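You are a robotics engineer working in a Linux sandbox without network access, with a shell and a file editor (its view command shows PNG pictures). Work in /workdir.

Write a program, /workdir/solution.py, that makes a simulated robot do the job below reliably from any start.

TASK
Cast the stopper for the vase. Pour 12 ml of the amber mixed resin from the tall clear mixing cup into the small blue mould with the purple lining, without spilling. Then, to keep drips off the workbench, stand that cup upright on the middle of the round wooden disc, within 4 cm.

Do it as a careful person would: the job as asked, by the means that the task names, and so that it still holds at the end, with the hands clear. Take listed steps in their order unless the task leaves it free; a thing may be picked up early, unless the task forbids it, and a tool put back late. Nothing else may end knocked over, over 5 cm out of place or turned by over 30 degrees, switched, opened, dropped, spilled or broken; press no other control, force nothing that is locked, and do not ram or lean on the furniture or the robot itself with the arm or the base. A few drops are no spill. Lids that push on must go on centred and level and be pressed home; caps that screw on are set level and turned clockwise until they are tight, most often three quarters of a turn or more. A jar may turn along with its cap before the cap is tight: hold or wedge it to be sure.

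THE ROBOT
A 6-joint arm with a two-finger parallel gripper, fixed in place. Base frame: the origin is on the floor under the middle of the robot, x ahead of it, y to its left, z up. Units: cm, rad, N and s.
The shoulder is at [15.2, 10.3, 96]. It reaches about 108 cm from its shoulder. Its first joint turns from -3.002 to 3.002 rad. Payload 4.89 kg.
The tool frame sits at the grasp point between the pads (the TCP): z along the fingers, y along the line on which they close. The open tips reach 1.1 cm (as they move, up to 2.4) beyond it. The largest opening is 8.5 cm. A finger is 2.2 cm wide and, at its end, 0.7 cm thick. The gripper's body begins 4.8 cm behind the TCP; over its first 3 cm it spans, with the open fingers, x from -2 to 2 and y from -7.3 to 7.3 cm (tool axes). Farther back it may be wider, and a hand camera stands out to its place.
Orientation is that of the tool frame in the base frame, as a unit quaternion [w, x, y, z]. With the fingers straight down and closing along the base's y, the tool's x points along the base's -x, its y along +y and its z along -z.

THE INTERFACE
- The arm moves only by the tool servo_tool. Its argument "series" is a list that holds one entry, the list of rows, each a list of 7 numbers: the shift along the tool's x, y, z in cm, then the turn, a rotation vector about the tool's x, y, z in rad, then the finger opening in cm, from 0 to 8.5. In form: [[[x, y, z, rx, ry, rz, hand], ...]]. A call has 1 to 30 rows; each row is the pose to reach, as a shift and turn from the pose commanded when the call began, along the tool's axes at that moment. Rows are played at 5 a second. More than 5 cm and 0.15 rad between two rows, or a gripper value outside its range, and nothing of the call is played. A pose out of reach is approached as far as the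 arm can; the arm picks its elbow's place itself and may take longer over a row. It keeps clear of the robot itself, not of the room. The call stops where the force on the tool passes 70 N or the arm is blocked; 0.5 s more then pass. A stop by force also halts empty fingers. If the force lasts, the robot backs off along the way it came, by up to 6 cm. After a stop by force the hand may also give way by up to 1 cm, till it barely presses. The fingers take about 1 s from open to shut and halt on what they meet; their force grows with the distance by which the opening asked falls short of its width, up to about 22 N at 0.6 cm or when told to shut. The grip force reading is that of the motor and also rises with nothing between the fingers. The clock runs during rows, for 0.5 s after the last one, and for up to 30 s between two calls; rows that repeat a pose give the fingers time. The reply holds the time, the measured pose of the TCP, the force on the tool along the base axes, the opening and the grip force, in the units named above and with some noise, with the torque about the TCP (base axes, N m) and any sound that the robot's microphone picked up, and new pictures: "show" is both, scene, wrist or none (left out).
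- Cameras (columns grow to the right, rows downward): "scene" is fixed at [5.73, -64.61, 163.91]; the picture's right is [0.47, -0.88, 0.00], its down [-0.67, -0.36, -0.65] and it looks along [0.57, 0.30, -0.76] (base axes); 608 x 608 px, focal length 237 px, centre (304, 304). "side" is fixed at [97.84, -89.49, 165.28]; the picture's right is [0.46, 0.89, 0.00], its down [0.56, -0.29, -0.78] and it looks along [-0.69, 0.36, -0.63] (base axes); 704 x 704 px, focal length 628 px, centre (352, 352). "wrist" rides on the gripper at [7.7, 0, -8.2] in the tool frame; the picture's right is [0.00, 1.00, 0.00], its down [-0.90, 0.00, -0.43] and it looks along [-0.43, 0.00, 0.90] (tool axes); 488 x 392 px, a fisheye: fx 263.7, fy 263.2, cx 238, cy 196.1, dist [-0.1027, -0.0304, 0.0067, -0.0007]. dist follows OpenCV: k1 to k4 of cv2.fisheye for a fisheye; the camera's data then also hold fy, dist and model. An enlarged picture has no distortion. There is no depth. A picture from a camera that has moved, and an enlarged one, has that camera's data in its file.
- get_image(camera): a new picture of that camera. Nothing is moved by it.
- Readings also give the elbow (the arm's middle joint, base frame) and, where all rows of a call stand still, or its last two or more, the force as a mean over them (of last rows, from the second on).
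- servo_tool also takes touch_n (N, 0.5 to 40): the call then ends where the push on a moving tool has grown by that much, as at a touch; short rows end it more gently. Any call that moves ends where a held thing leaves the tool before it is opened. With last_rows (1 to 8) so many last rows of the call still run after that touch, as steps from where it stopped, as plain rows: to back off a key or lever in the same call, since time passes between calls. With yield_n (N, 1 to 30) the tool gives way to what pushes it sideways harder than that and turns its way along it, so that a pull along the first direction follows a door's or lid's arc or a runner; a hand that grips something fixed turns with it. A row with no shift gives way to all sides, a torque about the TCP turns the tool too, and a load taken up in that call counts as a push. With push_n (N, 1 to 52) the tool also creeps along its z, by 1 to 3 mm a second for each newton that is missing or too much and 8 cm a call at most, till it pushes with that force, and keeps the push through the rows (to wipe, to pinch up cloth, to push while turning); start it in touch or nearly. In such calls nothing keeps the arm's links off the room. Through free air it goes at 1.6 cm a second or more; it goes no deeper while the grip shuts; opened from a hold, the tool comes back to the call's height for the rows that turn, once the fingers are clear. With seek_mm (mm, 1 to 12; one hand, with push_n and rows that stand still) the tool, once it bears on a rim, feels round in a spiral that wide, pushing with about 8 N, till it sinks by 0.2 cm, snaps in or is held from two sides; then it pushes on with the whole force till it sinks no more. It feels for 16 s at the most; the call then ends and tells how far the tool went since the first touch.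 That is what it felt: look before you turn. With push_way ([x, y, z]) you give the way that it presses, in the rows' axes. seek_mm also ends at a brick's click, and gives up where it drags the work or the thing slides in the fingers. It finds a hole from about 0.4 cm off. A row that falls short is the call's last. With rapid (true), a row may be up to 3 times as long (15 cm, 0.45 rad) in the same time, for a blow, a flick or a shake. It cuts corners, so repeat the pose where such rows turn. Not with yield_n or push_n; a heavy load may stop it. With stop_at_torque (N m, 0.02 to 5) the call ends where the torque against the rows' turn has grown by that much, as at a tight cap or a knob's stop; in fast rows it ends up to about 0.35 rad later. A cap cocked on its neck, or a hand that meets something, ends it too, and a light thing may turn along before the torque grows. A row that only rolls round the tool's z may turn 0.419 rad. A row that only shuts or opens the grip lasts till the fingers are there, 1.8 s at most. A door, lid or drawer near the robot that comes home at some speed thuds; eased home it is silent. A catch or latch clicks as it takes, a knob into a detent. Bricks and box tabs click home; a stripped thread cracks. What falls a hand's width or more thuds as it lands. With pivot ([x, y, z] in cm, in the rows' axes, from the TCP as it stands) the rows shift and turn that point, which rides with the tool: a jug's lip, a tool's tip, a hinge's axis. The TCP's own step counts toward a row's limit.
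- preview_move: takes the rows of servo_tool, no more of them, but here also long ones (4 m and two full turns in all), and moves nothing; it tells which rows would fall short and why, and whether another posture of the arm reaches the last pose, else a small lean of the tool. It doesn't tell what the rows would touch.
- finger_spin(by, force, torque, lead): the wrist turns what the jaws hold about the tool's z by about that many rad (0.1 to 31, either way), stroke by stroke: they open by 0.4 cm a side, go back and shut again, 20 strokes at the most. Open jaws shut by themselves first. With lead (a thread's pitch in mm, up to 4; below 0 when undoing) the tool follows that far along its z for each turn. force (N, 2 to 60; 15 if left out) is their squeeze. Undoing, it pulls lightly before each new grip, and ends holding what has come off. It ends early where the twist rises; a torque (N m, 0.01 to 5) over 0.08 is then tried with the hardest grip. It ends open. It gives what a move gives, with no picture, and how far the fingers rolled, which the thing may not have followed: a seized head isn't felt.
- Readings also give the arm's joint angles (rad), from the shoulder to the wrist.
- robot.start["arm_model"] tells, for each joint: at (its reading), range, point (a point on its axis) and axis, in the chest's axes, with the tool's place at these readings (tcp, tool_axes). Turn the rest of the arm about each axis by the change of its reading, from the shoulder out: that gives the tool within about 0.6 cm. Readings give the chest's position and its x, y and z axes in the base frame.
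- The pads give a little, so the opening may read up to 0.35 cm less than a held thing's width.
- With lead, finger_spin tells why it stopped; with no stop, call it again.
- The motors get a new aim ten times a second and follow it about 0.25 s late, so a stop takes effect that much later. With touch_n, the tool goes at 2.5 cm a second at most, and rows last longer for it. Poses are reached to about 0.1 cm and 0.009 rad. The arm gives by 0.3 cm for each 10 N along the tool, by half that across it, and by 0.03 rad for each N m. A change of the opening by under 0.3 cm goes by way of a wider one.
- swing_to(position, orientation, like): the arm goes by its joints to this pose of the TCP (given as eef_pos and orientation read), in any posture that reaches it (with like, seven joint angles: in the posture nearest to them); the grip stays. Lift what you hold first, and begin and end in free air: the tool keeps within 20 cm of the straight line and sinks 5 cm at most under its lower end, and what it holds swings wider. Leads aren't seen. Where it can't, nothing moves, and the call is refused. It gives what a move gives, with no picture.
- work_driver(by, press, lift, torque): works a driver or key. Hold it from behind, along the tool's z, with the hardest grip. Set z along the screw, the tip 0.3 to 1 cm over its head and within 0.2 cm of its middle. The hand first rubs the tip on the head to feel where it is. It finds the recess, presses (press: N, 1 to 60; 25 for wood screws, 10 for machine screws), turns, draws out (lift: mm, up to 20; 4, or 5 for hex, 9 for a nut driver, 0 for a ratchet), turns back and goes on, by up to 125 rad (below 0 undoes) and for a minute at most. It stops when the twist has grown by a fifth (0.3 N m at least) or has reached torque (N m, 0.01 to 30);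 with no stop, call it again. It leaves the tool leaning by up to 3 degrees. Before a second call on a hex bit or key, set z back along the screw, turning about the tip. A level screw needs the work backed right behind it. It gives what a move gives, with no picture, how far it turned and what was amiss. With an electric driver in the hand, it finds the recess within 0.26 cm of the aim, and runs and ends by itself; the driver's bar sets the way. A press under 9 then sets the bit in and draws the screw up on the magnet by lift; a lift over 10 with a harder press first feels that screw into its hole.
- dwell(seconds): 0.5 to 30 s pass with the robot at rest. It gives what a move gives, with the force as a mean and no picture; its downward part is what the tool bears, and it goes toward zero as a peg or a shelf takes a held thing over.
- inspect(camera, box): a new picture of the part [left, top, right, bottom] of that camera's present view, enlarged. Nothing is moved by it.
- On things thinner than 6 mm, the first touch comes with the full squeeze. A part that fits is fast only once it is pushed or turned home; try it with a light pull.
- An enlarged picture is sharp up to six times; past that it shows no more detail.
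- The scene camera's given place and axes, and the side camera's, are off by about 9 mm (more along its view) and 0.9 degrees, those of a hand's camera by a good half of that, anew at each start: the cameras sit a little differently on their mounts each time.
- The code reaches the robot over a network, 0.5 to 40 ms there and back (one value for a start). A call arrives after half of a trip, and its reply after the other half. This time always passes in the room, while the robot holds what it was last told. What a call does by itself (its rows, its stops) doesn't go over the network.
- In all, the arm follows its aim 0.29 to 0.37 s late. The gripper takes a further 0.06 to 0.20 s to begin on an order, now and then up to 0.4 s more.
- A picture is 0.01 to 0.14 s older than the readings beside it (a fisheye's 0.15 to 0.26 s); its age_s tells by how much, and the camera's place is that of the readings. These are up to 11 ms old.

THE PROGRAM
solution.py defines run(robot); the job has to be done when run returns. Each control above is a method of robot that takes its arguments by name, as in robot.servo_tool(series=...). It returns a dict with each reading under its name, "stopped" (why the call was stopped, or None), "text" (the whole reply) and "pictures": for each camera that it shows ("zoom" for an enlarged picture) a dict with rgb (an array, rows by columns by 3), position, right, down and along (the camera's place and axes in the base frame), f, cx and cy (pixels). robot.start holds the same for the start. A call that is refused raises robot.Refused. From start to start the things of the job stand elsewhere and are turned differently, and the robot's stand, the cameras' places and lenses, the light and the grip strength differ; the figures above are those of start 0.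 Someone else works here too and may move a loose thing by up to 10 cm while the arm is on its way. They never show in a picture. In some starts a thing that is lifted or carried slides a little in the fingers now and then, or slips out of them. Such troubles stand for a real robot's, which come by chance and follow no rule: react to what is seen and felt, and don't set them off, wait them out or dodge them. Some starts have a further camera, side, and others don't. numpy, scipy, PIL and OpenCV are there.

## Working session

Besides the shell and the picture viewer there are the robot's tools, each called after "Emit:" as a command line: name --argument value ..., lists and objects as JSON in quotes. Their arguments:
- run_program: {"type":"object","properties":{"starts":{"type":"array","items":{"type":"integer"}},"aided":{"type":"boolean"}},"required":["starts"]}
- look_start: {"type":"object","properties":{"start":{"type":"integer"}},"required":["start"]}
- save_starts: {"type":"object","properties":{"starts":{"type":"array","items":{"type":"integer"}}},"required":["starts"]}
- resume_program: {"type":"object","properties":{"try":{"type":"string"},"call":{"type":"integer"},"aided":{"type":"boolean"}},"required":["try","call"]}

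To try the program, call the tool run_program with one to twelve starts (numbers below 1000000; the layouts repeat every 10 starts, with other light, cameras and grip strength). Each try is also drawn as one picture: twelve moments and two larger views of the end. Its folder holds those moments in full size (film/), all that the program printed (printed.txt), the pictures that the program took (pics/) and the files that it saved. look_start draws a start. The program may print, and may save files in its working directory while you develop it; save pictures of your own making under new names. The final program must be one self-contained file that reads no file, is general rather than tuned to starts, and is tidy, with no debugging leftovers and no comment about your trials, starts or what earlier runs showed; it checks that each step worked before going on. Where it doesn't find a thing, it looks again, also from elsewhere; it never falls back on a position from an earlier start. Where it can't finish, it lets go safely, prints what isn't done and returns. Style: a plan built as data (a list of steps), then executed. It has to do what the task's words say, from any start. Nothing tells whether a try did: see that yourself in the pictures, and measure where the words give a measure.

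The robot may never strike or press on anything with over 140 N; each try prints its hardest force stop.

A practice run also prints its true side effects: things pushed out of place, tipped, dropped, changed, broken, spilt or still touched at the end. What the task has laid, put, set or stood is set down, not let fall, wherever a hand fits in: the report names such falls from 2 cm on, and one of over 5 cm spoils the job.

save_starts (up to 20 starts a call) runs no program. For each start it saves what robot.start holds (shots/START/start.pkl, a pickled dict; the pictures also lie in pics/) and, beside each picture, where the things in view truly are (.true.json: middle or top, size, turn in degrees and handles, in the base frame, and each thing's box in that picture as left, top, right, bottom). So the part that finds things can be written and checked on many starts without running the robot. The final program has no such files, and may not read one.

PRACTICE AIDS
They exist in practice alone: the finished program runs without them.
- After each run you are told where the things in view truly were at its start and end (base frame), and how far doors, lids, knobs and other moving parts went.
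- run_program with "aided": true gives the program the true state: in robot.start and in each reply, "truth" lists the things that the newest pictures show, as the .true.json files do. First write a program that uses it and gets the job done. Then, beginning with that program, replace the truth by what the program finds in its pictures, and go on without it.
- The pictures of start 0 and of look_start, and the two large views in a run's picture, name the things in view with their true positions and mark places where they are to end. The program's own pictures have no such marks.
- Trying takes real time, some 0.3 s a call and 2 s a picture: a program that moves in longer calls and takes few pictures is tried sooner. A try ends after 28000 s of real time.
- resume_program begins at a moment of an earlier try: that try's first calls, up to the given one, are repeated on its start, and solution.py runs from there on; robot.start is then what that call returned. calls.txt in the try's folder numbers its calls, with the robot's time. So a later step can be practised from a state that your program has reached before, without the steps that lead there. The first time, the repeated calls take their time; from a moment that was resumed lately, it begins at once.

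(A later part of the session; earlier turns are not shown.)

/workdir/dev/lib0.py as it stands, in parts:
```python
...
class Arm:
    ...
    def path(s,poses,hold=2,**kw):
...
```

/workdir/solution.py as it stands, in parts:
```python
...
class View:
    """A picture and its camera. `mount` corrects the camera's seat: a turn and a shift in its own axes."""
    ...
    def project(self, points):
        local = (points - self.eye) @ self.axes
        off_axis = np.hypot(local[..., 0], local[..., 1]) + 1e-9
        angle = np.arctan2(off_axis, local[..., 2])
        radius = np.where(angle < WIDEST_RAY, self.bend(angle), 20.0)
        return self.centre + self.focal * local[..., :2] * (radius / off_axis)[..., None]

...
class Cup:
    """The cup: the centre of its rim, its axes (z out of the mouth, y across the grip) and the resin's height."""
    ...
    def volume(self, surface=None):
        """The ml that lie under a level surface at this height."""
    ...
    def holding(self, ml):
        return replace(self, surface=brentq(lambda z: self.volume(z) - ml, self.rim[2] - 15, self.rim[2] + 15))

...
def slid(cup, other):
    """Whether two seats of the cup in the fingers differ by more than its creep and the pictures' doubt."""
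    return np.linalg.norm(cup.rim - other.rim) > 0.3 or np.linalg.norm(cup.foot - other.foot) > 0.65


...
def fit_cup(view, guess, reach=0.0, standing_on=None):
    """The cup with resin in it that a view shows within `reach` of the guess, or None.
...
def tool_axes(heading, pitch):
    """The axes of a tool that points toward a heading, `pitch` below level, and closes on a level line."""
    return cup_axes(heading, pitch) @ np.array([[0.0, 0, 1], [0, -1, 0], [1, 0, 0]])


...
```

Emit:
run_program --starts '[410210,420311,430412,440513,450614,460715,470816,480917,491018,501119,511222,521327]'

```text
start 410210: the program ran to its end; ended at 166 s after 89 calls; force stops 0; side effects: none; picture: runs/022_start410210/film.png
truly, at the start (base frame, cm): mixing cup middle [24.9, -56.7, 94.7], turned 121.0 degrees; silicone mould middle [50.3, -39.8, 93.1], turned 0.0 degrees; round table top middle [31.2, -82.6, 90.9], turned 44.0 degrees; bottle cap middle [9.5, -57.4, 101.5], turned 40.0 degrees; bottle cap middle [5.6, -62.8, 101.5], turned 40.0 degrees; masking tape middle [21.7, -37.0, 91.7], turned 10.0 degrees; hardener bottle middle [9.5, -57.4, 96.0], turned 40.0 degrees; screwdriver middle [11.4, -39.9, 91.5], turned -40.0 degrees; resin bottle middle [5.6, -62.8, 96.0], turned 40.0 degrees; putty scrap middle [15.0, -62.9, 90.1], turned 0.0 degrees; sheathing tape middle [-9.9, -44.8, 93.0], turned 58.0 degrees; wood splint middle [43.4, -34.3, 90.2], turned 4.0 degrees; paper towel middle [44.6, -30.6, 89.6], its own corners [[28.3, -38.5, 90.0], [53.6, -46.2, 90.0], [60.9, -22.3, 89.9], [35.8, -19.3, 82.8]], 95% lying open; crumpled cling film middle [49.8, -39.8, 91.8]; measuring cup middle [46.4, -57.5, 91.6], turned 20.0 degrees
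truly, at the end (base frame, cm): mixing cup middle [31.2, -82.6, 96.5], turned 110.0 degrees; silicone mould middle [50.3, -39.7, 93.1], turned 0.0 degrees; round table top middle [31.2, -82.6, 90.9], turned 44.0 degrees; bottle cap middle [5.6, -62.8, 101.5], turned 40.0 degrees; bottle cap middle [9.5, -57.4, 101.5], turned 40.0 degrees; stirring stick middle [7.0, -77.0, 90.1], turned 0.0 degrees; resin bottle middle [5.6, -62.8, 96.0], turned 40.0 degrees; putty scrap middle [15.0, -62.9, 90.1], turned 0.0 degrees; hardener bottle middle [9.5, -57.4, 96.0], turned 40.0 degrees; putty plug middle [54.5, -77.1, 100.7], turned 0.0 degrees; vase middle [54.5, -77.1, 96.0], turned 0.0 degrees; measuring cup middle [46.4, -57.5, 91.6], turned 20.0 degrees
truly, parts that move: resin box lid turns from 0 (shut) to 170 (open) degrees: 36.5 at the start, 36.5 to 36.5 on the way, 36.5 at the end
Poured 12.7 ml; the cup stands 0.2 cm from the disc's middle.

start 420311: the program ran to its end; ended at 150 s after 77 calls; force stops 0; side effects: none; picture: runs/022_start420311/film.png
truly, at the start (base frame, cm): mixing cup middle [28.3, -53.0, 94.7], turned -17.0 degrees; silicone mould middle [45.3, -39.8, 93.1], turned 0.0 degrees; round table top middle [24.7, -79.9, 90.9], turned -26.0 degrees; bottle cap middle [4.5, -57.4, 101.5], turned 40.0 degrees; bottle cap middle [0.6, -62.8, 101.5], turned 40.0 degrees; hardener bottle middle [4.5, -57.4, 96.0], turned 40.0 degrees; resin bottle middle [0.6, -62.8, 96.0], turned 40.0 degrees; masking tape middle [16.7, -37.0, 91.7], turned 10.0 degrees; screwdriver middle [6.4, -39.9, 91.5], turned -40.0 degrees; putty scrap middle [10.0, -62.9, 90.1], turned 0.0 degrees; sheathing tape middle [-14.9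, -44.8, 93.0], turned 58.0 degrees; stirring stick middle [2.0, -77.0, 90.1], turned 0.0 degrees; measuring cup middle [41.4, -57.5, 91.6], turned 20.0 degrees; wood splint middle [38.4, -34.3, 90.2], turned 4.0 degrees; crumpled cling film middle [44.8, -39.8, 91.8]; paper towel middle [39.6, -30.6, 89.6], its own corners [[23.3, -38.5, 90.0], [48.6, -46.2, 90.0], [55.9, -22.3, 89.9], [30.8, -19.3, 82.8]], 95% lying open
truly, at the end (base frame, cm): mixing cup middle [24.7, -79.8, 96.5], turned -78.0 degrees; silicone mould middle [45.3, -39.7, 93.1], turned 0.0 degrees; round table top middle [24.7, -79.9, 90.9], turned -26.0 degrees; bottle cap middle [0.6, -62.8, 101.5], turned 40.0 degrees; bottle cap middle [4.5, -57.4, 101.5], turned 40.0 degrees; resin bottle middle [0.6, -62.8, 96.0], turned 40.0 degrees; hardener bottle middle [4.5, -57.4, 96.0], turned 40.0 degrees; putty scrap middle [10.0, -62.9, 90.1], turned 0.0 degrees; stirring stick middle [2.0, -77.0, 90.1], turned 0.0 degrees; measuring cup middle [41.4, -57.5, 91.6], turned 20.0 degrees; masking tape middle [16.7, -37.0, 91.7], turned 10.0 degrees; putty plug middle [49.5, -77.1, 100.7], turned 0.0 degrees; vase middle [49.5, -77.1, 96.0], turned 0.0 degrees; screwdriver middle [6.4, -39.9, 91.5], turned -40.0 degrees; sheathing tape middle [-14.9, -44.8, 93.0], turned 58.0 degrees; measuring cup middle [48.2, -56.9, 91.6], turned 150.0 degrees
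truly, parts that move: resin box lid turns from 0 (shut) to 170 (open) degrees: 36.5 at the start, 36.5 to 36.5 on the way, 36.5 at the end
Poured 11.8 ml; the cup stands 0.1 cm from the disc's middle.

start 430412: the program ran to its end; ended at 209 s after 110 calls; force stops 0; side effects: none; picture: runs/022_start430412/film.png
truly, at the start (base frame, cm): mixing cup middle [73.1, 29.3, 94.7], turned -40.0 degrees; silicone mould middle [44.8, 45.3, 93.1], turned 90.0 degrees; round table top middle [98.7, 12.0, 90.9], turned 144.0 degrees; bottle cap middle [62.4, 4.5, 101.5], turned 130.0 degrees; bottle cap middle [67.8, 0.6, 101.5], turned 130.0 degrees; screwdriver middle [44.9, 6.4, 91.5], turned 50.0 degrees; masking tape middle [42.0, 16.7, 91.7], turned 100.0 degrees; hardener bottle middle [62.4, 4.5, 96.0], turned 130.0 degrees; resin bottle middle [67.8, 0.6, 96.0], turned 130.0 degrees; sheathing tape middle [49.8, -14.9, 93.0], turned 148.0 degrees
truly, at the end (base frame, cm): mixing cup middle [98.6, 12.0, 96.5], turned -56.0 degrees; silicone mould middle [44.7, 45.3, 93.1], turned 90.0 degrees; round table top middle [98.7, 12.0, 90.9], turned 143.0 degrees; stirring stick middle [82.0, 2.0, 90.1], turned 90.0 degrees; bottle cap middle [67.8, 0.6, 101.5], turned 130.0 degrees; resin bottle middle [67.8, 0.6, 96.0], turned 130.0 degrees; mixing cup middle [92.0, -29.0, 94.7], turned 130.0 degrees; bottle cap middle [62.4, 4.5, 101.5], turned 130.0 degrees; hardener bottle middle [62.4, 4.5, 96.0], turned 130.0 degrees; mixing cup middle [87.0, -40.0, 94.7], turned 160.0 degrees
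truly, parts that move: resin box lid turns from 0 (shut) to 170 (open) degrees: 36.5 at the start, 36.5 to 36.5 on the way, 36.5 at the end
Poured 11.9 ml; the cup stands 0.1 cm from the disc's middle.

start 440513: the program ran to its end; ended at 173 s after 89 calls; force stops 0; side effects: none; picture: runs/022_start440513/film.png
truly, at the start (base frame, cm): mixing cup middle [25.5, -59.0, 94.7], turned -7.0 degrees; silicone mould middle [45.3, -39.8, 93.1], turned 0.0 degrees; round table top middle [25.7, -88.4, 90.9], turned 123.0 degrees; bottle cap middle [0.6, -62.8, 101.5], turned 40.0 degrees; bottle cap middle [4.5, -57.4, 101.5], turned 40.0 degrees; resin bottle middle [0.6, -62.8, 96.0], turned 40.0 degrees; hardener bottle middle [4.5, -57.4, 96.0], turned 40.0 degrees; sheathing tape middle [-14.9, -44.8, 93.0], turned 58.0 degrees; screwdriver middle [6.4, -39.9, 91.5], turned -40.0 degrees; stirring stick middle [2.0, -77.0, 90.1], turned 0.0 degrees; masking tape middle [16.7, -37.0, 91.7], turned 10.0 degrees; pot lid middle [-44.0, -55.0, 95.9], turned 0.0 degrees
truly, at the end (base frame, cm): mixing cup middle [25.7, -88.5, 96.5], turned -33.0 degrees; silicone mould middle [45.3, -39.7, 93.1], turned 0.0 degrees; round table top middle [25.7, -88.4, 90.9], turned 123.0 degrees; bottle cap middle [0.6, -62.8, 101.5], turned 40.0 degrees; stirring stick middle [2.0, -77.0, 90.1], turned 0.0 degrees; bottle cap middle [4.5, -57.4, 101.5], turned 40.0 degrees; resin bottle middle [0.6, -62.8, 96.0], turned 40.0 degrees; putty scrap middle [10.0, -62.9, 90.1], turned 0.0 degrees; hardener bottle middle [4.5, -57.4, 96.0], turned 40.0 degrees; putty plug middle [49.5, -77.1, 100.7], turned 0.0 degrees; vase middle [49.5,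 -77.1, 96.0], turned 0.0 degrees; measuring cup middle [41.4, -57.5, 91.6], turned 20.0 degrees
truly, parts that move: resin box lid turns from 0 (shut) to 170 (open) degrees: 36.5 at the start, 36.5 to 36.5 on the way, 36.5 at the end
Poured 12.2 ml; the cup stands 0.2 cm from the disc's middle.

start 450614: the program ran to its end; ended at 189 s after 100 calls; force stops 0; side effects: none; picture: runs/022_start450614/film.png
truly, at the start (base frame, cm): mixing cup middle [21.7, -59.2, 94.7], turned -106.0 degrees; silicone mould middle [45.3, -39.8, 93.1], turned 0.0 degrees; round table top middle [26.9, -80.5, 90.9], turned -54.0 degrees; masking tape middle [16.7, -37.0, 91.7], turned 10.0 degrees; wood splint middle [38.4, -34.3, 90.2], turned 4.0 degrees; paper towel middle [39.6, -30.6, 89.6], its own corners [[23.3, -38.5, 90.0], [48.6, -46.2, 90.0], [55.9, -22.3, 89.9], [30.8, -19.3, 82.8]], 95% lying open; crumpled cling film middle [44.8, -39.8, 91.8]; plywood offcut middle [49.1, -41.5, 90.6], turned 4.0 degrees; bottle cap middle [4.5, -57.4, 101.5], turned 40.0 degrees; measuring cup middle [41.4, -57.5, 91.6], turned 20.0 degrees; screwdriver middle [6.4, -39.9, 91.5], turned -40.0 degrees
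truly, at the end (base frame, cm): mixing cup middle [26.9, -80.6, 96.5], turned -116.0 degrees; silicone mould middle [45.3, -39.7, 93.1], turned 0.0 degrees; round table top middle [26.9, -80.5, 90.9], turned -54.0 degrees; bottle cap middle [0.6, -62.8, 101.5], turned 40.0 degrees; bottle cap middle [4.5, -57.4, 101.5], turned 40.0 degrees; resin bottle middle [0.6, -62.8, 96.0], turned 40.0 degrees; hardener bottle middle [4.5, -57.4, 96.0], turned 40.0 degrees; putty scrap middle [10.0, -62.9, 90.1], turned 0.0 degrees; stirring stick middle [2.0, -77.0, 90.1], turned 0.0 degrees; putty plug middle [49.5, -77.1, 100.7], turned 0.0 degrees; measuring cup middle [41.4, -57.5, 91.6], turned 20.0 degrees; vase middle [49.5, -77.1, 96.0], turned 0.0 degrees; masking tape middle [16.7, -37.0, 91.7], turned 10.0 degrees; measuring cup middle [48.2, -56.9, 91.6], turned 150.0 degrees
truly, parts that move: resin box lid turns from 0 (shut) to 170 (open) degrees: 36.5 at the start, 36.5 to 36.5 on the way, 36.5 at the end
Poured 12.8 ml; the cup stands 0.2 cm from the disc's middle.

start 460715: the program ran to its end; ended at 168 s after 90 calls; force stops 0; side effects: none; picture: runs/022_start460715/film.png
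truly, at the start (base frame, cm): mixing cup middle [64.1, 28.1, 94.7], turned -117.0 degrees; silicone mould middle [44.8, 45.3, 93.1], turned 90.0 degrees; round table top middle [95.2, 10.7, 90.9], turned -172.0 degrees; paper towel middle [35.6, 39.6, 89.6], its own corners [[43.5, 23.3, 90.0], [51.2, 48.6, 90.0], [27.3, 55.9, 89.9], [24.3, 30.8, 82.8]], 95% lying open; wood splint middle [39.3, 38.4, 90.2], turned 94.0 degrees; crumpled cling film middle [44.8, 44.8, 91.8]; plywood offcut middle [46.5, 49.1, 90.6], turned 94.0 degrees; taped dowel middle [41.2, 63.2, 90.3], turned -7.0 degrees
truly, at the end (base frame, cm): mixing cup middle [95.2, 10.7, 96.5], turned -147.0 degrees; silicone mould middle [44.7, 45.3, 93.1], turned 90.0 degrees; round table top middle [95.2, 10.7, 90.9], turned -172.0 degrees; bottle cap middle [67.8, 0.6, 101.5], turned 130.0 degrees; stirring stick middle [82.0, 2.0, 90.1], turned 90.0 degrees; resin bottle middle [67.8, 0.6, 96.0], turned 130.0 degrees; bottle cap middle [62.4, 4.5, 101.5], turned 130.0 degrees; hardener bottle middle [62.4, 4.5, 96.0], turned 130.0 degrees; mixing cup middle [92.0, -29.0, 94.7], turned 130.0 degrees; sheathing tape middle [49.8, -14.9, 93.0], turned 148.0 degrees
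truly, parts that move: resin box lid turns from 0 (shut) to 170 (open) degrees: 36.5 at the start, 36.5 to 36.5 on the way, 36.5 at the end
Poured 11.6 ml; the cup stands 0.1 cm from the disc's middle.

start 470816: the program ran to its end; ended at 139 s after 72 calls; force stops 0; side effects: none; picture: runs/022_start470816/film.png
truly, at the start (base frame, cm): mixing cup middle [33.5, -54.1, 94.7], turned 103.0 degrees; silicone mould middle [50.3, -39.8, 93.1], turned 0.0 degrees; round table top middle [29.8, -81.6, 90.9], turned 54.0 degrees; masking tape middle [21.7, -37.0, 91.7], turned 10.0 degrees; bottle cap middle [9.5, -57.4, 101.5], turned 40.0 degrees; hardener bottle middle [9.5, -57.4, 96.0], turned 40.0 degrees; screwdriver middle [11.4, -39.9, 91.5], turned -40.0 degrees; wood splint middle [43.4, -34.3, 90.2], turned 4.0 degrees; bottle cap middle [5.6, -62.8, 101.5], turned 40.0 degrees; paper towel middle [44.6, -30.6, 89.6], its own corners [[28.3, -38.5, 90.0], [53.6, -46.2, 90.0], [60.9, -22.3, 89.9], [35.8, -19.3, 82.8]], 95% lying open; crumpled cling film middle [49.8, -39.8, 91.8]; resin bottle middle [5.6, -62.8, 96.0], turned 40.0 degrees; measuring cup middle [46.4, -57.5, 91.6], turned 20.0 degrees; putty scrap middle [15.0, -62.9, 90.1], turned 0.0 degrees; plywood offcut middle [54.1, -41.5, 90.6], turned 4.0 degrees
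truly, at the end (base frame, cm): mixing cup middle [29.8, -81.5, 96.5], turned 67.0 degrees; silicone mould middle [50.3, -39.7, 93.1], turned 0.0 degrees; round table top middle [29.8, -81.6, 90.9], turned 54.0 degrees; bottle cap middle [5.6, -62.8, 101.5], turned 40.0 degrees; bottle cap middle [9.5, -57.4, 101.5], turned 40.0 degrees; stirring stick middle [7.0, -77.0, 90.1], turned 0.0 degrees; resin bottle middle [5.6, -62.8, 96.0], turned 40.0 degrees; hardener bottle middle [9.5, -57.4, 96.0], turned 40.0 degrees; putty scrap middle [15.0, -62.9, 90.1], turned 0.0 degrees; putty plug middle [54.5, -77.1, 100.7], turned 0.0 degrees; measuring cup middle [46.4, -57.5, 91.6], turned 20.0 degrees; vase middle [54.5, -77.1, 96.0], turned 0.0 degrees; mixing cup middle [-24.0, -87.0, 94.7], turned 40.0 degrees
truly, parts that move: resin box lid turns from 0 (shut) to 170 (open) degrees: 36.5 at the start, 36.5 to 36.5 on the way, 36.5 at the end
Poured 11.6 ml; the cup stands 0.1 cm from the disc's middle.

start 480917: the program ran to its end; ended at 182 s after 96 calls; force stops 0; side effects: none; picture: runs/022_start480917/film.png
truly, at the start (base frame, cm): mixing cup middle [29.9, -53.4, 94.7], turned 103.0 degrees; silicone mould middle [45.3, -39.8, 93.1], turned 0.0 degrees; round table top middle [26.8, -83.1, 90.9], turned 144.0 degrees; bottle cap middle [0.6, -62.8, 101.5], turned 40.0 degrees; bottle cap middle [4.5, -57.4, 101.5], turned 40.0 degrees; resin bottle middle [0.6, -62.8, 96.0], turned 40.0 degrees; hardener bottle middle [4.5, -57.4, 96.0], turned 40.0 degrees; sheathing tape middle [-14.9, -44.8, 93.0], turned 58.0 degrees; putty scrap middle [10.0, -62.9, 90.1], turned 0.0 degrees; screwdriver middle [6.4,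 -39.9, 91.5], turned -40.0 degrees; stirring stick middle [2.0, -77.0, 90.1], turned 0.0 degrees; masking tape middle [16.7, -37.0, 91.7], turned 10.0 degrees; pot lid middle [-44.0, -55.0, 95.9], turned 0.0 degrees
truly, at the end (base frame, cm): mixing cup middle [26.8, -83.0, 96.5], turned 43.0 degrees; silicone mould middle [45.3, -39.7, 93.1], turned 0.0 degrees; round table top middle [26.8, -83.1, 90.9], turned 144.0 degrees; bottle cap middle [0.6, -62.8, 101.5], turned 40.0 degrees; bottle cap middle [4.5, -57.4, 101.5], turned 40.0 degrees; resin bottle middle [0.6, -62.8, 96.0], turned 40.0 degrees; stirring stick middle [2.0, -77.0, 90.1], turned 0.0 degrees; putty scrap middle [10.0, -62.9, 90.1], turned 0.0 degrees; hardener bottle middle [4.5, -57.4, 96.0], turned 40.0 degrees; putty plug middle [49.5, -77.1, 100.7], turned 0.0 degrees; vase middle [49.5, -77.1, 96.0], turned 0.0 degrees; measuring cup middle [41.4, -57.5, 91.6], turned 20.0 degrees
truly, parts that move: resin box lid turns from 0 (shut) to 170 (open) degrees: 36.5 at the start, 36.5 to 36.5 on the way, 36.5 at the end
Poured 12.3 ml; the cup stands 0.1 cm from the disc's middle.

start 491018: the program ran to its end; ended at 133 s after 67 calls; force stops 0; side effects: none; picture: runs/022_start491018/film.png
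truly, at the start (base frame, cm): mixing cup middle [71.0, 25.6, 94.7], turned 41.0 degrees; silicone mould middle [44.8, 45.3, 93.1], turned 90.0 degrees; round table top middle [99.9, 14.6, 90.9], turned 12.0 degrees; sheathing tape middle [49.8, -14.9, 93.0], turned 148.0 degrees; pot lid middle [60.0, -44.0, 95.9], turned 90.0 degrees; bottle cap middle [67.8, 0.6, 101.5], turned 130.0 degrees; bottle cap middle [62.4, 4.5, 101.5], turned 130.0 degrees; bead pot middle [60.0, -44.0, 93.1], turned 90.0 degrees; tape measure middle [38.0, -43.0, 93.3], turned 110.0 degrees; resin bottle middle [67.8, 0.6, 96.0], turned 130.0 degrees; hardener bottle middle [62.4, 4.5, 96.0], turned 130.0 degrees; screwdriver middle [44.9, 6.4, 91.5], turned 50.0 degrees; glue bottle middle [60.0, -58.0, 98.7], turned 100.0 degrees; stirring stick middle [76.2, -48.8, 95.4], turned 86.0 degrees; twine middle [40.0, -56.0, 93.5], turned 90.0 degrees
truly, at the end (base frame, cm): mixing cup middle [99.9, 14.6, 96.5], turned 28.0 degrees; silicone mould middle [44.7, 45.3, 93.1], turned 90.0 degrees; round table top middle [99.9, 14.6, 90.9], turned 12.0 degrees; stirring stick middle [82.0, 2.0, 90.1], turned 90.0 degrees; bottle cap middle [67.8, 0.6, 101.5], turned 130.0 degrees; resin bottle middle [67.8, 0.6, 96.0], turned 130.0 degrees; bottle cap middle [62.4, 4.5, 101.5], turned 130.0 degrees; putty scrap middle [67.9, 10.0, 90.1], turned 90.0 degrees; hardener bottle middle [62.4, 4.5, 96.0], turned 130.0 degrees; mixing cup middle [92.0, -29.0, 94.7], turned 130.0 degrees
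truly, parts that move: resin box lid turns from 0 (shut) to 170 (open) degrees: 36.5 at the start, 36.5 to 36.5 on the way, 36.5 at the end
Poured 11.6 ml; the cup stands 0.1 cm from the disc's middle.

start 501119: the program ran to its end; ended at 183 s after 96 calls; force stops 0; side effects: none; picture: runs/022_start501119/film.png
truly, at the start (base frame, cm): mixing cup middle [24.1, -56.1, 94.7], turned -9.0 degrees; silicone mould middle [40.3, -39.8, 93.1], turned 0.0 degrees; round table top middle [20.1, -89.1, 90.9], turned -87.0 degrees; bottle cap middle [-0.5, -57.4, 101.5], turned 40.0 degrees; bottle cap middle [-4.4, -62.8, 101.5], turned 40.0 degrees; hardener bottle middle [-0.5, -57.4, 96.0], turned 40.0 degrees; masking tape middle [11.7, -37.0, 91.7], turned 10.0 degrees; screwdriver middle [1.4, -39.9, 91.5], turned -40.0 degrees; resin bottle middle [-4.4, -62.8, 96.0], turned 40.0 degrees; sheathing tape middle [-19.9, -44.8, 93.0], turned 58.0 degrees; wood splint middle [33.4, -34.3, 90.2], turned 4.0 degrees; measuring cup middle [36.4, -57.5, 91.6], turned 20.0 degrees; paper towel middle [34.6, -30.6, 89.6], its own corners [[18.3, -38.5, 90.0], [43.6, -46.2, 90.0], [50.9, -22.3, 89.9], [25.8, -19.3, 82.8]], 95% lying open; crumpled cling film middle [39.8, -39.8, 91.8]; stirring stick middle [-3.0, -77.0, 90.1], turned 0.0 degrees
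truly, at the end (base frame, cm): mixing cup middle [20.1, -89.0, 96.5], turned -26.0 degrees; silicone mould middle [40.3, -39.7, 93.1], turned 0.0 degrees; round table top middle [20.1, -89.1, 90.9], turned -87.0 degrees; bottle cap middle [-4.4, -62.8, 101.5], turned 40.0 degrees; stirring stick middle [-3.0, -77.0, 90.1], turned 0.0 degrees; bottle cap middle [-0.5, -57.4, 101.5], turned 40.0 degrees; resin bottle middle [-4.4, -62.8, 96.0], turned 40.0 degrees; hardener bottle middle [-0.5, -57.4, 96.0], turned 40.0 degrees; putty plug middle [44.5, -77.1, 100.7], turned 0.0 degrees; vase middle [44.5, -77.1, 96.0], turned 0.0 degrees; mixing cup middle [-34.0, -87.0, 94.7], turned 40.0 degrees
truly, parts that move: resin box lid turns from 0 (shut) to 170 (open) degrees: 36.5 at the start, 36.5 to 36.5 on the way, 36.5 at the end
Poured 13.1 ml; the cup stands 0.2 cm from the disc's middle.

start 511222: the program ran to its end; ended at 169 s after 89 calls; force stops 0; side effects: none; picture: runs/022_start511222/film.png
truly, at the start (base frame, cm): mixing cup middle [73.1, 29.3, 94.7], turned -40.0 degrees; silicone mould middle [44.8, 45.3, 93.1], turned 90.0 degrees; round table top middle [98.7, 12.0, 90.9], turned 144.0 degrees; masking tape middle [42.0, 16.7, 91.7], turned 100.0 degrees; wood splint middle [39.3, 38.4, 90.2], turned 94.0 degrees; paper towel middle [35.6, 39.6, 89.6], its own corners [[43.5, 23.3, 90.0], [51.2, 48.6, 90.0], [27.3, 55.9, 89.9], [24.3, 30.8, 82.8]], 95% lying open; crumpled cling film middle [44.8, 44.8, 91.8]; screwdriver middle [44.9, 6.4, 91.5], turned 50.0 degrees; plywood offcut middle [46.5, 49.1, 90.6], turned 94.0 degrees; bottle cap middle [62.4, 4.5, 101.5], turned 130.0 degrees; measuring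 cup middle [62.5, 41.4, 91.6], turned 110.0 degrees; hardener bottle middle [62.4, 4.5, 96.0], turned 130.0 degrees
truly, at the end (base frame, cm): mixing cup middle [98.7, 12.0, 96.5], turned -67.0 degrees; silicone mould middle [44.7, 45.3, 93.1], turned 90.0 degrees; round table top middle [98.7, 12.0, 90.9], turned 143.0 degrees; stirring stick middle [82.0, 2.0, 90.1], turned 90.0 degrees; bottle cap middle [67.8, 0.6, 101.5], turned 130.0 degrees; resin bottle middle [67.8, 0.6, 96.0], turned 130.0 degrees; bottle cap middle [62.4, 4.5, 101.5], turned 130.0 degrees; hardener bottle middle [62.4, 4.5, 96.0], turned 130.0 degrees; mixing cup middle [92.0, -29.0, 94.7], turned 130.0 degrees
truly, parts that move: resin box lid turns from 0 (shut) to 170 (open) degrees: 36.5 at the start, 36.5 to 36.5 on the way, 36.5 at the end
Poured 12.7 ml; the cup stands 0.2 cm from the disc's middle.

start 521327: the program ran to its end; ended at 180 s after 95 calls; force stops 0; side effects: none; picture: runs/022_start521327/film.png
truly, at the start (base frame, cm): mixing cup middle [29.9, -53.4, 94.7], turned 103.0 degrees; silicone mould middle [45.3, -39.8, 93.1], turned 0.0 degrees; round table top middle [26.8, -83.1, 90.9], turned 144.0 degrees; wood splint middle [38.4, -34.3, 90.2], turned 4.0 degrees; paper towel middle [39.6, -30.6, 89.6], its own corners [[23.3, -38.5, 90.0], [48.6, -46.2, 90.0], [55.9, -22.3, 89.9], [30.8, -19.3, 82.8]], 95% lying open; crumpled cling film middle [44.8, -39.8, 91.8]; plywood offcut middle [49.1, -41.5, 90.6], turned 4.0 degrees; masking tape middle [16.7, -37.0, 91.7], turned 10.0 degrees; measuring cup middle [41.4, -57.5, 91.6], turned 20.0 degrees; taped dowel middle [63.2, -36.2, 90.3], turned -97.0 degrees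; measuring cup middle [48.2, -56.9, 91.6], turned 150.0 degrees; resin box lid middle [72.9, -42.4, 104.2], turned to 36.5 degrees (shut 0.0, open 170.0)
truly, at the end (base frame, cm): mixing cup middle [26.9, -83.0, 96.5], turned 63.0 degrees; silicone mould middle [45.3, -39.7, 93.1], turned 0.0 degrees; round table top middle [26.8, -83.1, 90.9], turned 144.0 degrees; bottle cap middle [0.6, -62.8, 101.5], turned 40.0 degrees; bottle cap middle [4.5, -57.4, 101.5], turned 40.0 degrees; resin bottle middle [0.6, -62.8, 96.0], turned 40.0 degrees; putty scrap middle [10.0, -62.9, 90.1], turned 0.0 degrees; stirring stick middle [2.0, -77.0, 90.1], turned 0.0 degrees; hardener bottle middle [4.5, -57.4, 96.0], turned 40.0 degrees; putty plug middle [49.5, -77.1, 100.7], turned 0.0 degrees; measuring cup middle [41.4, -57.5, 91.6], turned 20.0 degrees; vase middle [49.5, -77.1, 96.0], turned 0.0 degrees; measuring cup middle [48.2, -56.9, 91.6], turned 150.0 degrees; masking tape middle [16.7, -37.0, 91.7], turned 10.0 degrees
truly, parts that move: resin box lid turns from 0 (shut) to 170 (open) degrees: 36.5 at the start, 36.5 to 36.5 on the way, 36.5 at the end
Poured 12.1 ml; the cup stands 0.0 cm from the disc's middle.
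```

```bash
cd /workdir && md5sum solution.py && ls runs/022_start501119 && ls runs/022_start501119/pics | tail -22 | tr '\n' ' '; echo; for d in runs/022*; do echo "$d: $(wc -l < $d/printed.txt) lines; $(grep -c Trouble $d/printed.txt) troubles; zooms $(ls $d/pics | grep -c 'zoom.*png')"; done; tail -18 runs/022_start501119/calls.txt | cut -c1-170
```

```text
55bb5781c8cea2f82cc63b3e2210eb20  solution.py
calls.txt
film
film.png
pics
printed.txt
solution.py
099_zoom.json 099_zoom.png 100_wrist.json 100_wrist.png 107_wrist.json 107_wrist.png 109_wrist.json 109_wrist.png 110_wrist.json 110_wrist.png 112_wrist.json 112_wrist.png 113_wrist.json 113_wrist.png 115_wrist.json 115_wrist.png 118_wrist.json 118_wrist.png 119_zoom.json 119_zoom.png 121_wrist.json 121_wrist.png 
runs/022_start410210: 1 lines; 0 troubles; zooms 4
runs/022_start420311: 1 lines; 0 troubles; zooms 4
runs/022_start430412: 1 lines; 0 troubles; zooms 5
runs/022_start440513: 1 lines; 0 troubles; zooms 4
runs/022_start450614: 1 lines; 0 troubles; zooms 4
runs/022_start460715: 1 lines; 0 troubles; zooms 4
runs/022_start470816: 1 lines; 0 troubles; zooms 3
runs/022_start480917: 1 lines; 0 troubles; zooms 4
runs/022_start491018: 1 lines; 0 troubles; zooms 3
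runs/022_start501119: 1 lines; 0 troubles; zooms 4
runs/022_start511222: 1 lines; 0 troubles; zooms 4
runs/022_start521327: 1 lines; 0 troubles; zooms 4
79 149.3 s preview_move
80 149.4 s preview_move
81 149.4 s preview_move
82 149.5 s preview_move
83 153.8 s servo_tool
84 158.1 s servo_tool
85 158.5 s preview_move
86 160.4 s servo_tool
87 166.5 s servo_tool
88 168.0 s servo_tool
89 169.8 s servo_tool
90 172.9 s servo_tool
91 174.6 s servo_tool
92 176.2 s servo_tool
93 179.1 s servo_tool
94 179.4 s inspect
95 179.6 s preview_move
96 182.9 s servo_tool
```

View /workdir/runs/022_start501119/film.png

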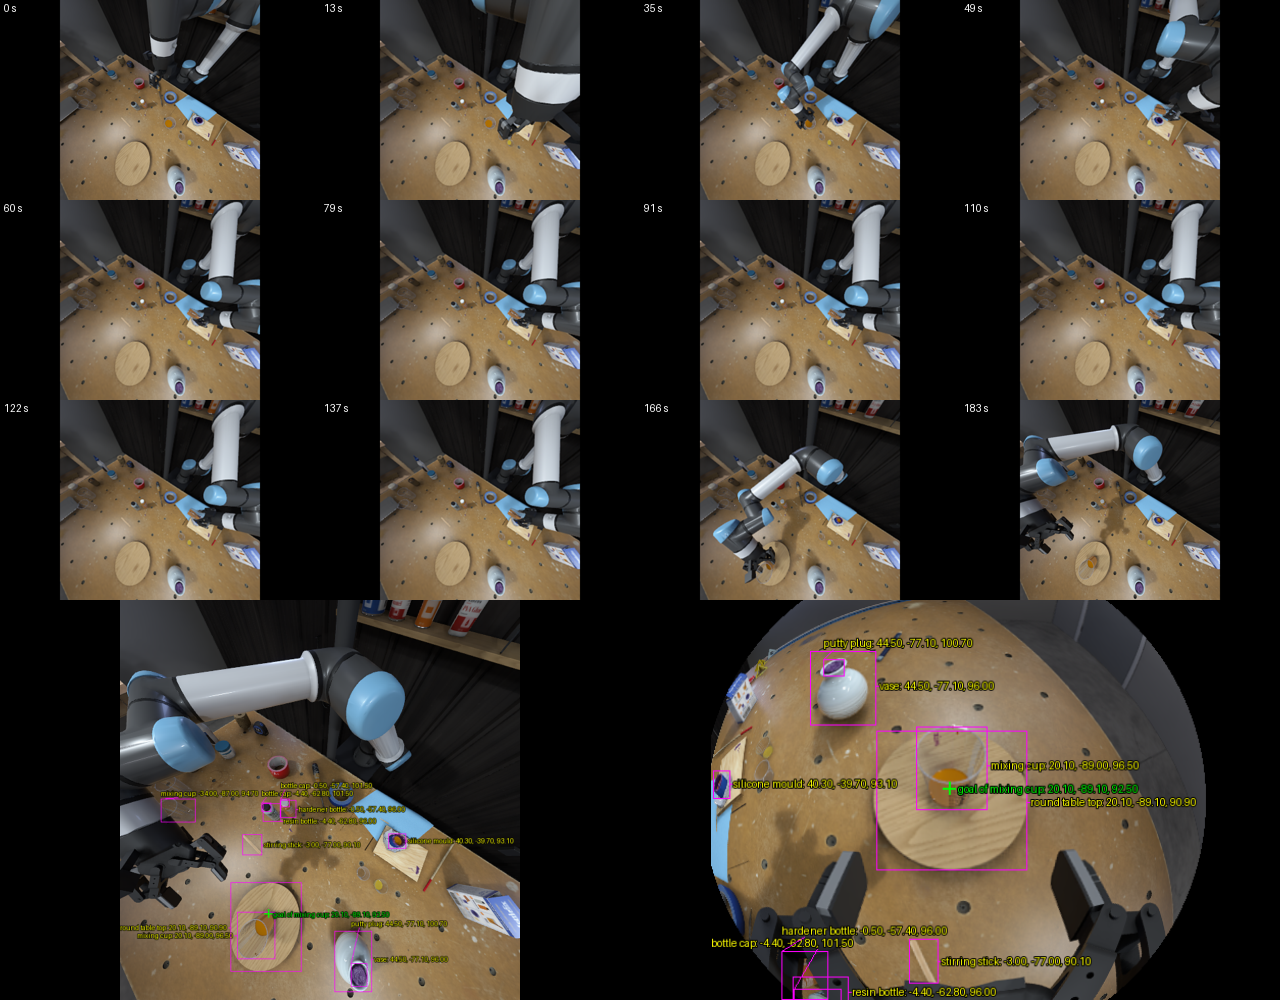

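```bash
cd /workdir && md5sum solution.py && cat runs/022_start501119/pics/100_wrist.json; echo; cat > dev/t_final.py <<'E'
import sys,glob,json,numpy as np,cv2
sys.path.insert(0,'/workdir'); sys.dont_write_bytecode=True
import solution as S
from multiprocessing import Pool
M={0:(50.3,-39.7),6:(50.3,-39.7),9:(40.3,-39.7),2:(44.7,45.3),5:(44.7,45.3),8:(44.7,45.3)}
def load(f):
    p=json.load(open(f[:-4]+'.json')); p['rgb']=cv2.imread(f)[...,::-1]; return S.View(p)
def one(d):
    fs=sorted(glob.glob(d+'/pics/*_wrist.png')); zs=sorted(glob.glob(d+'/pics/*_zoom.png'))
    m=np.array([*M.get(int(d[-1]),(45.3,-39.7)),95.])
    f=[f for f in fs if f<zs[-2]][-1]; v=load(f); u,w=v.project(m)
    crop=cv2.resize(cv2.getRectSubPix(cv2.imread(f),(120,120),(float(u),float(w))),(300,300),interpolation=cv2.INTER_CUBIC)
    cv2.putText(crop,d.split('start')[1],(4,18),0,0.6,(0,255,0),2)
    i0=max(i for i,f in enumerate(fs) if f<zs[0])-4; i1=max(i for i,f in enumerate(fs) if f<zs[-1])-1
    C=S.Rotation.from_matrix(np.array([[0,1,0],[-.9,0,-.43],[-.43,0,.9]]).T).as_matrix()
    seat=S.Cup(np.array([1.95,0.05,-1.92]),S.tool_axes(0,S.GRIP_PITCH).T); ml=38; seats=[]; miss=0
    for f in fs[i0:i1]:
        v=load(f); A=v.axes@C.T; p=v.eye-A@[7.7,0,-8.2]
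        g=S.replace(seat,rim=p+A@seat.rim,axes=A@seat.axes).holding(ml)
        c=S.fit_cup(v,g,1.8) or S.fit_cup(v,g,0)
        if not c: miss+=1; continue
        ml=c.volume(); seat=S.replace(c,rim=(c.rim-p)@A,axes=A.T@c.axes); seats.append(seat)
    jumps=sum(bool(S.slid(a,b)) for a,b in zip(seats,seats[1:]))
    tot=max(np.linalg.norm(s.rim-seats[0].rim) for s in seats)
    lean=max(np.degrees(np.arccos(min(1,s.axes[:,2]@seats[0].axes[:,2]))) for s in seats)
    return crop,'%s pics %d unseen %d jumps %d rim moved %.2f cm, lean changed %.1f deg'%(d,len(seats),miss,jumps,tot,lean)
if __name__=='__main__':
    with Pool(4) as P: R=P.map(one,sorted(glob.glob('runs/%s_*'%sys.argv[1])))
    for _,t in R: print(t)
    ims=[c for c,_ in R]
    cv2.imwrite('pics/moulds_%s.png'%sys.argv[1],np.vstack([np.hstack(ims[i:i+4]) for i in (0,4,8)]))
E
OMP_NUM_THREADS=1 timeout 560 python3 dev/t_final.py 022
```

```text
55bb5781c8cea2f82cc63b3e2210eb20  solution.py
{"position": [38.39, -39.86, 122.42], "right": [0.0192, -0.9999, -0.0024], "down": [-0.9998, -0.0192, 0.0066], "along": [-0.0067, 0.0023, -1.0], "f": 263.7, "cx": 238.0, "cy": 196.1, "fy": 263.2, "dist": [-0.1027, -0.0304, 0.0067, -0.0007], "model": "fisheye", "age_s": 0.227}
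runs/022_start410210 pics 57 unseen 0 jumps 0 rim moved 0.08 cm, lean changed 2.4 deg
runs/022_start420311 pics 45 unseen 0 jumps 4 rim moved 2.08 cm, lean changed 11.9 deg
runs/022_start430412 pics 76 unseen 0 jumps 4 rim moved 2.22 cm, lean changed 5.7 deg
runs/022_start440513 pics 57 unseen 0 jumps 0 rim moved 0.08 cm, lean changed 2.0 deg
runs/022_start450614 pics 68 unseen 0 jumps 0 rim moved 0.09 cm, lean changed 1.9 deg
runs/022_start460715 pics 59 unseen 0 jumps 0 rim moved 0.10 cm, lean changed 2.5 deg
runs/022_start470816 pics 42 unseen 0 jumps 4 rim moved 2.23 cm, lean changed 5.7 deg
runs/022_start480917 pics 64 unseen 0 jumps 0 rim moved 0.06 cm, lean changed 1.9 deg
runs/022_start491018 pics 38 unseen 0 jumps 2 rim moved 1.43 cm, lean changed 4.5 deg
runs/022_start501119 pics 62 unseen 0 jumps 3 rim moved 1.89 cm, lean changed 5.3 deg
runs/022_start511222 pics 57 unseen 0 jumps 0 rim moved 0.09 cm, lean changed 2.2 deg
runs/022_start521327 pics 63 unseen 0 jumps 0 rim moved 0.06 cm, lean changed 1.5 deg
```

View /workdir/pics/moulds_022.png

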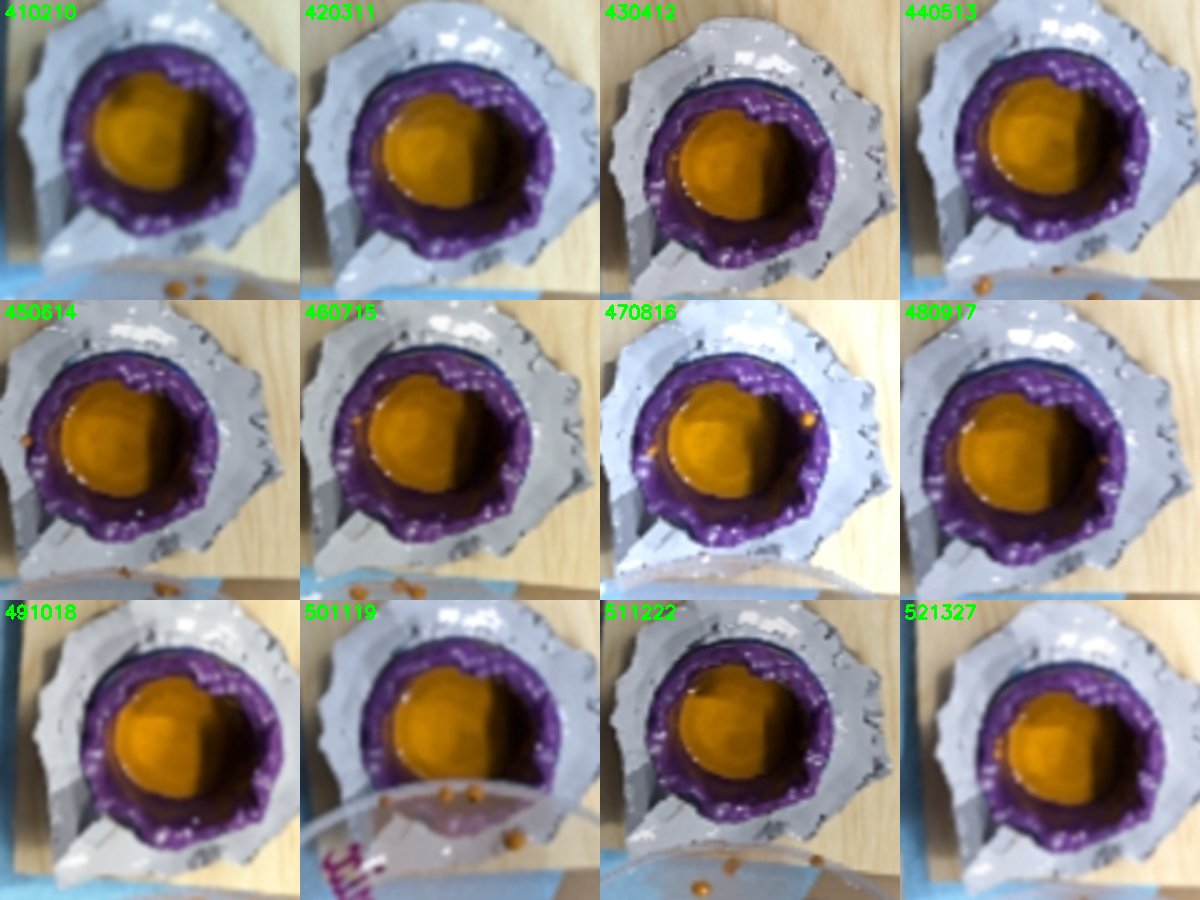

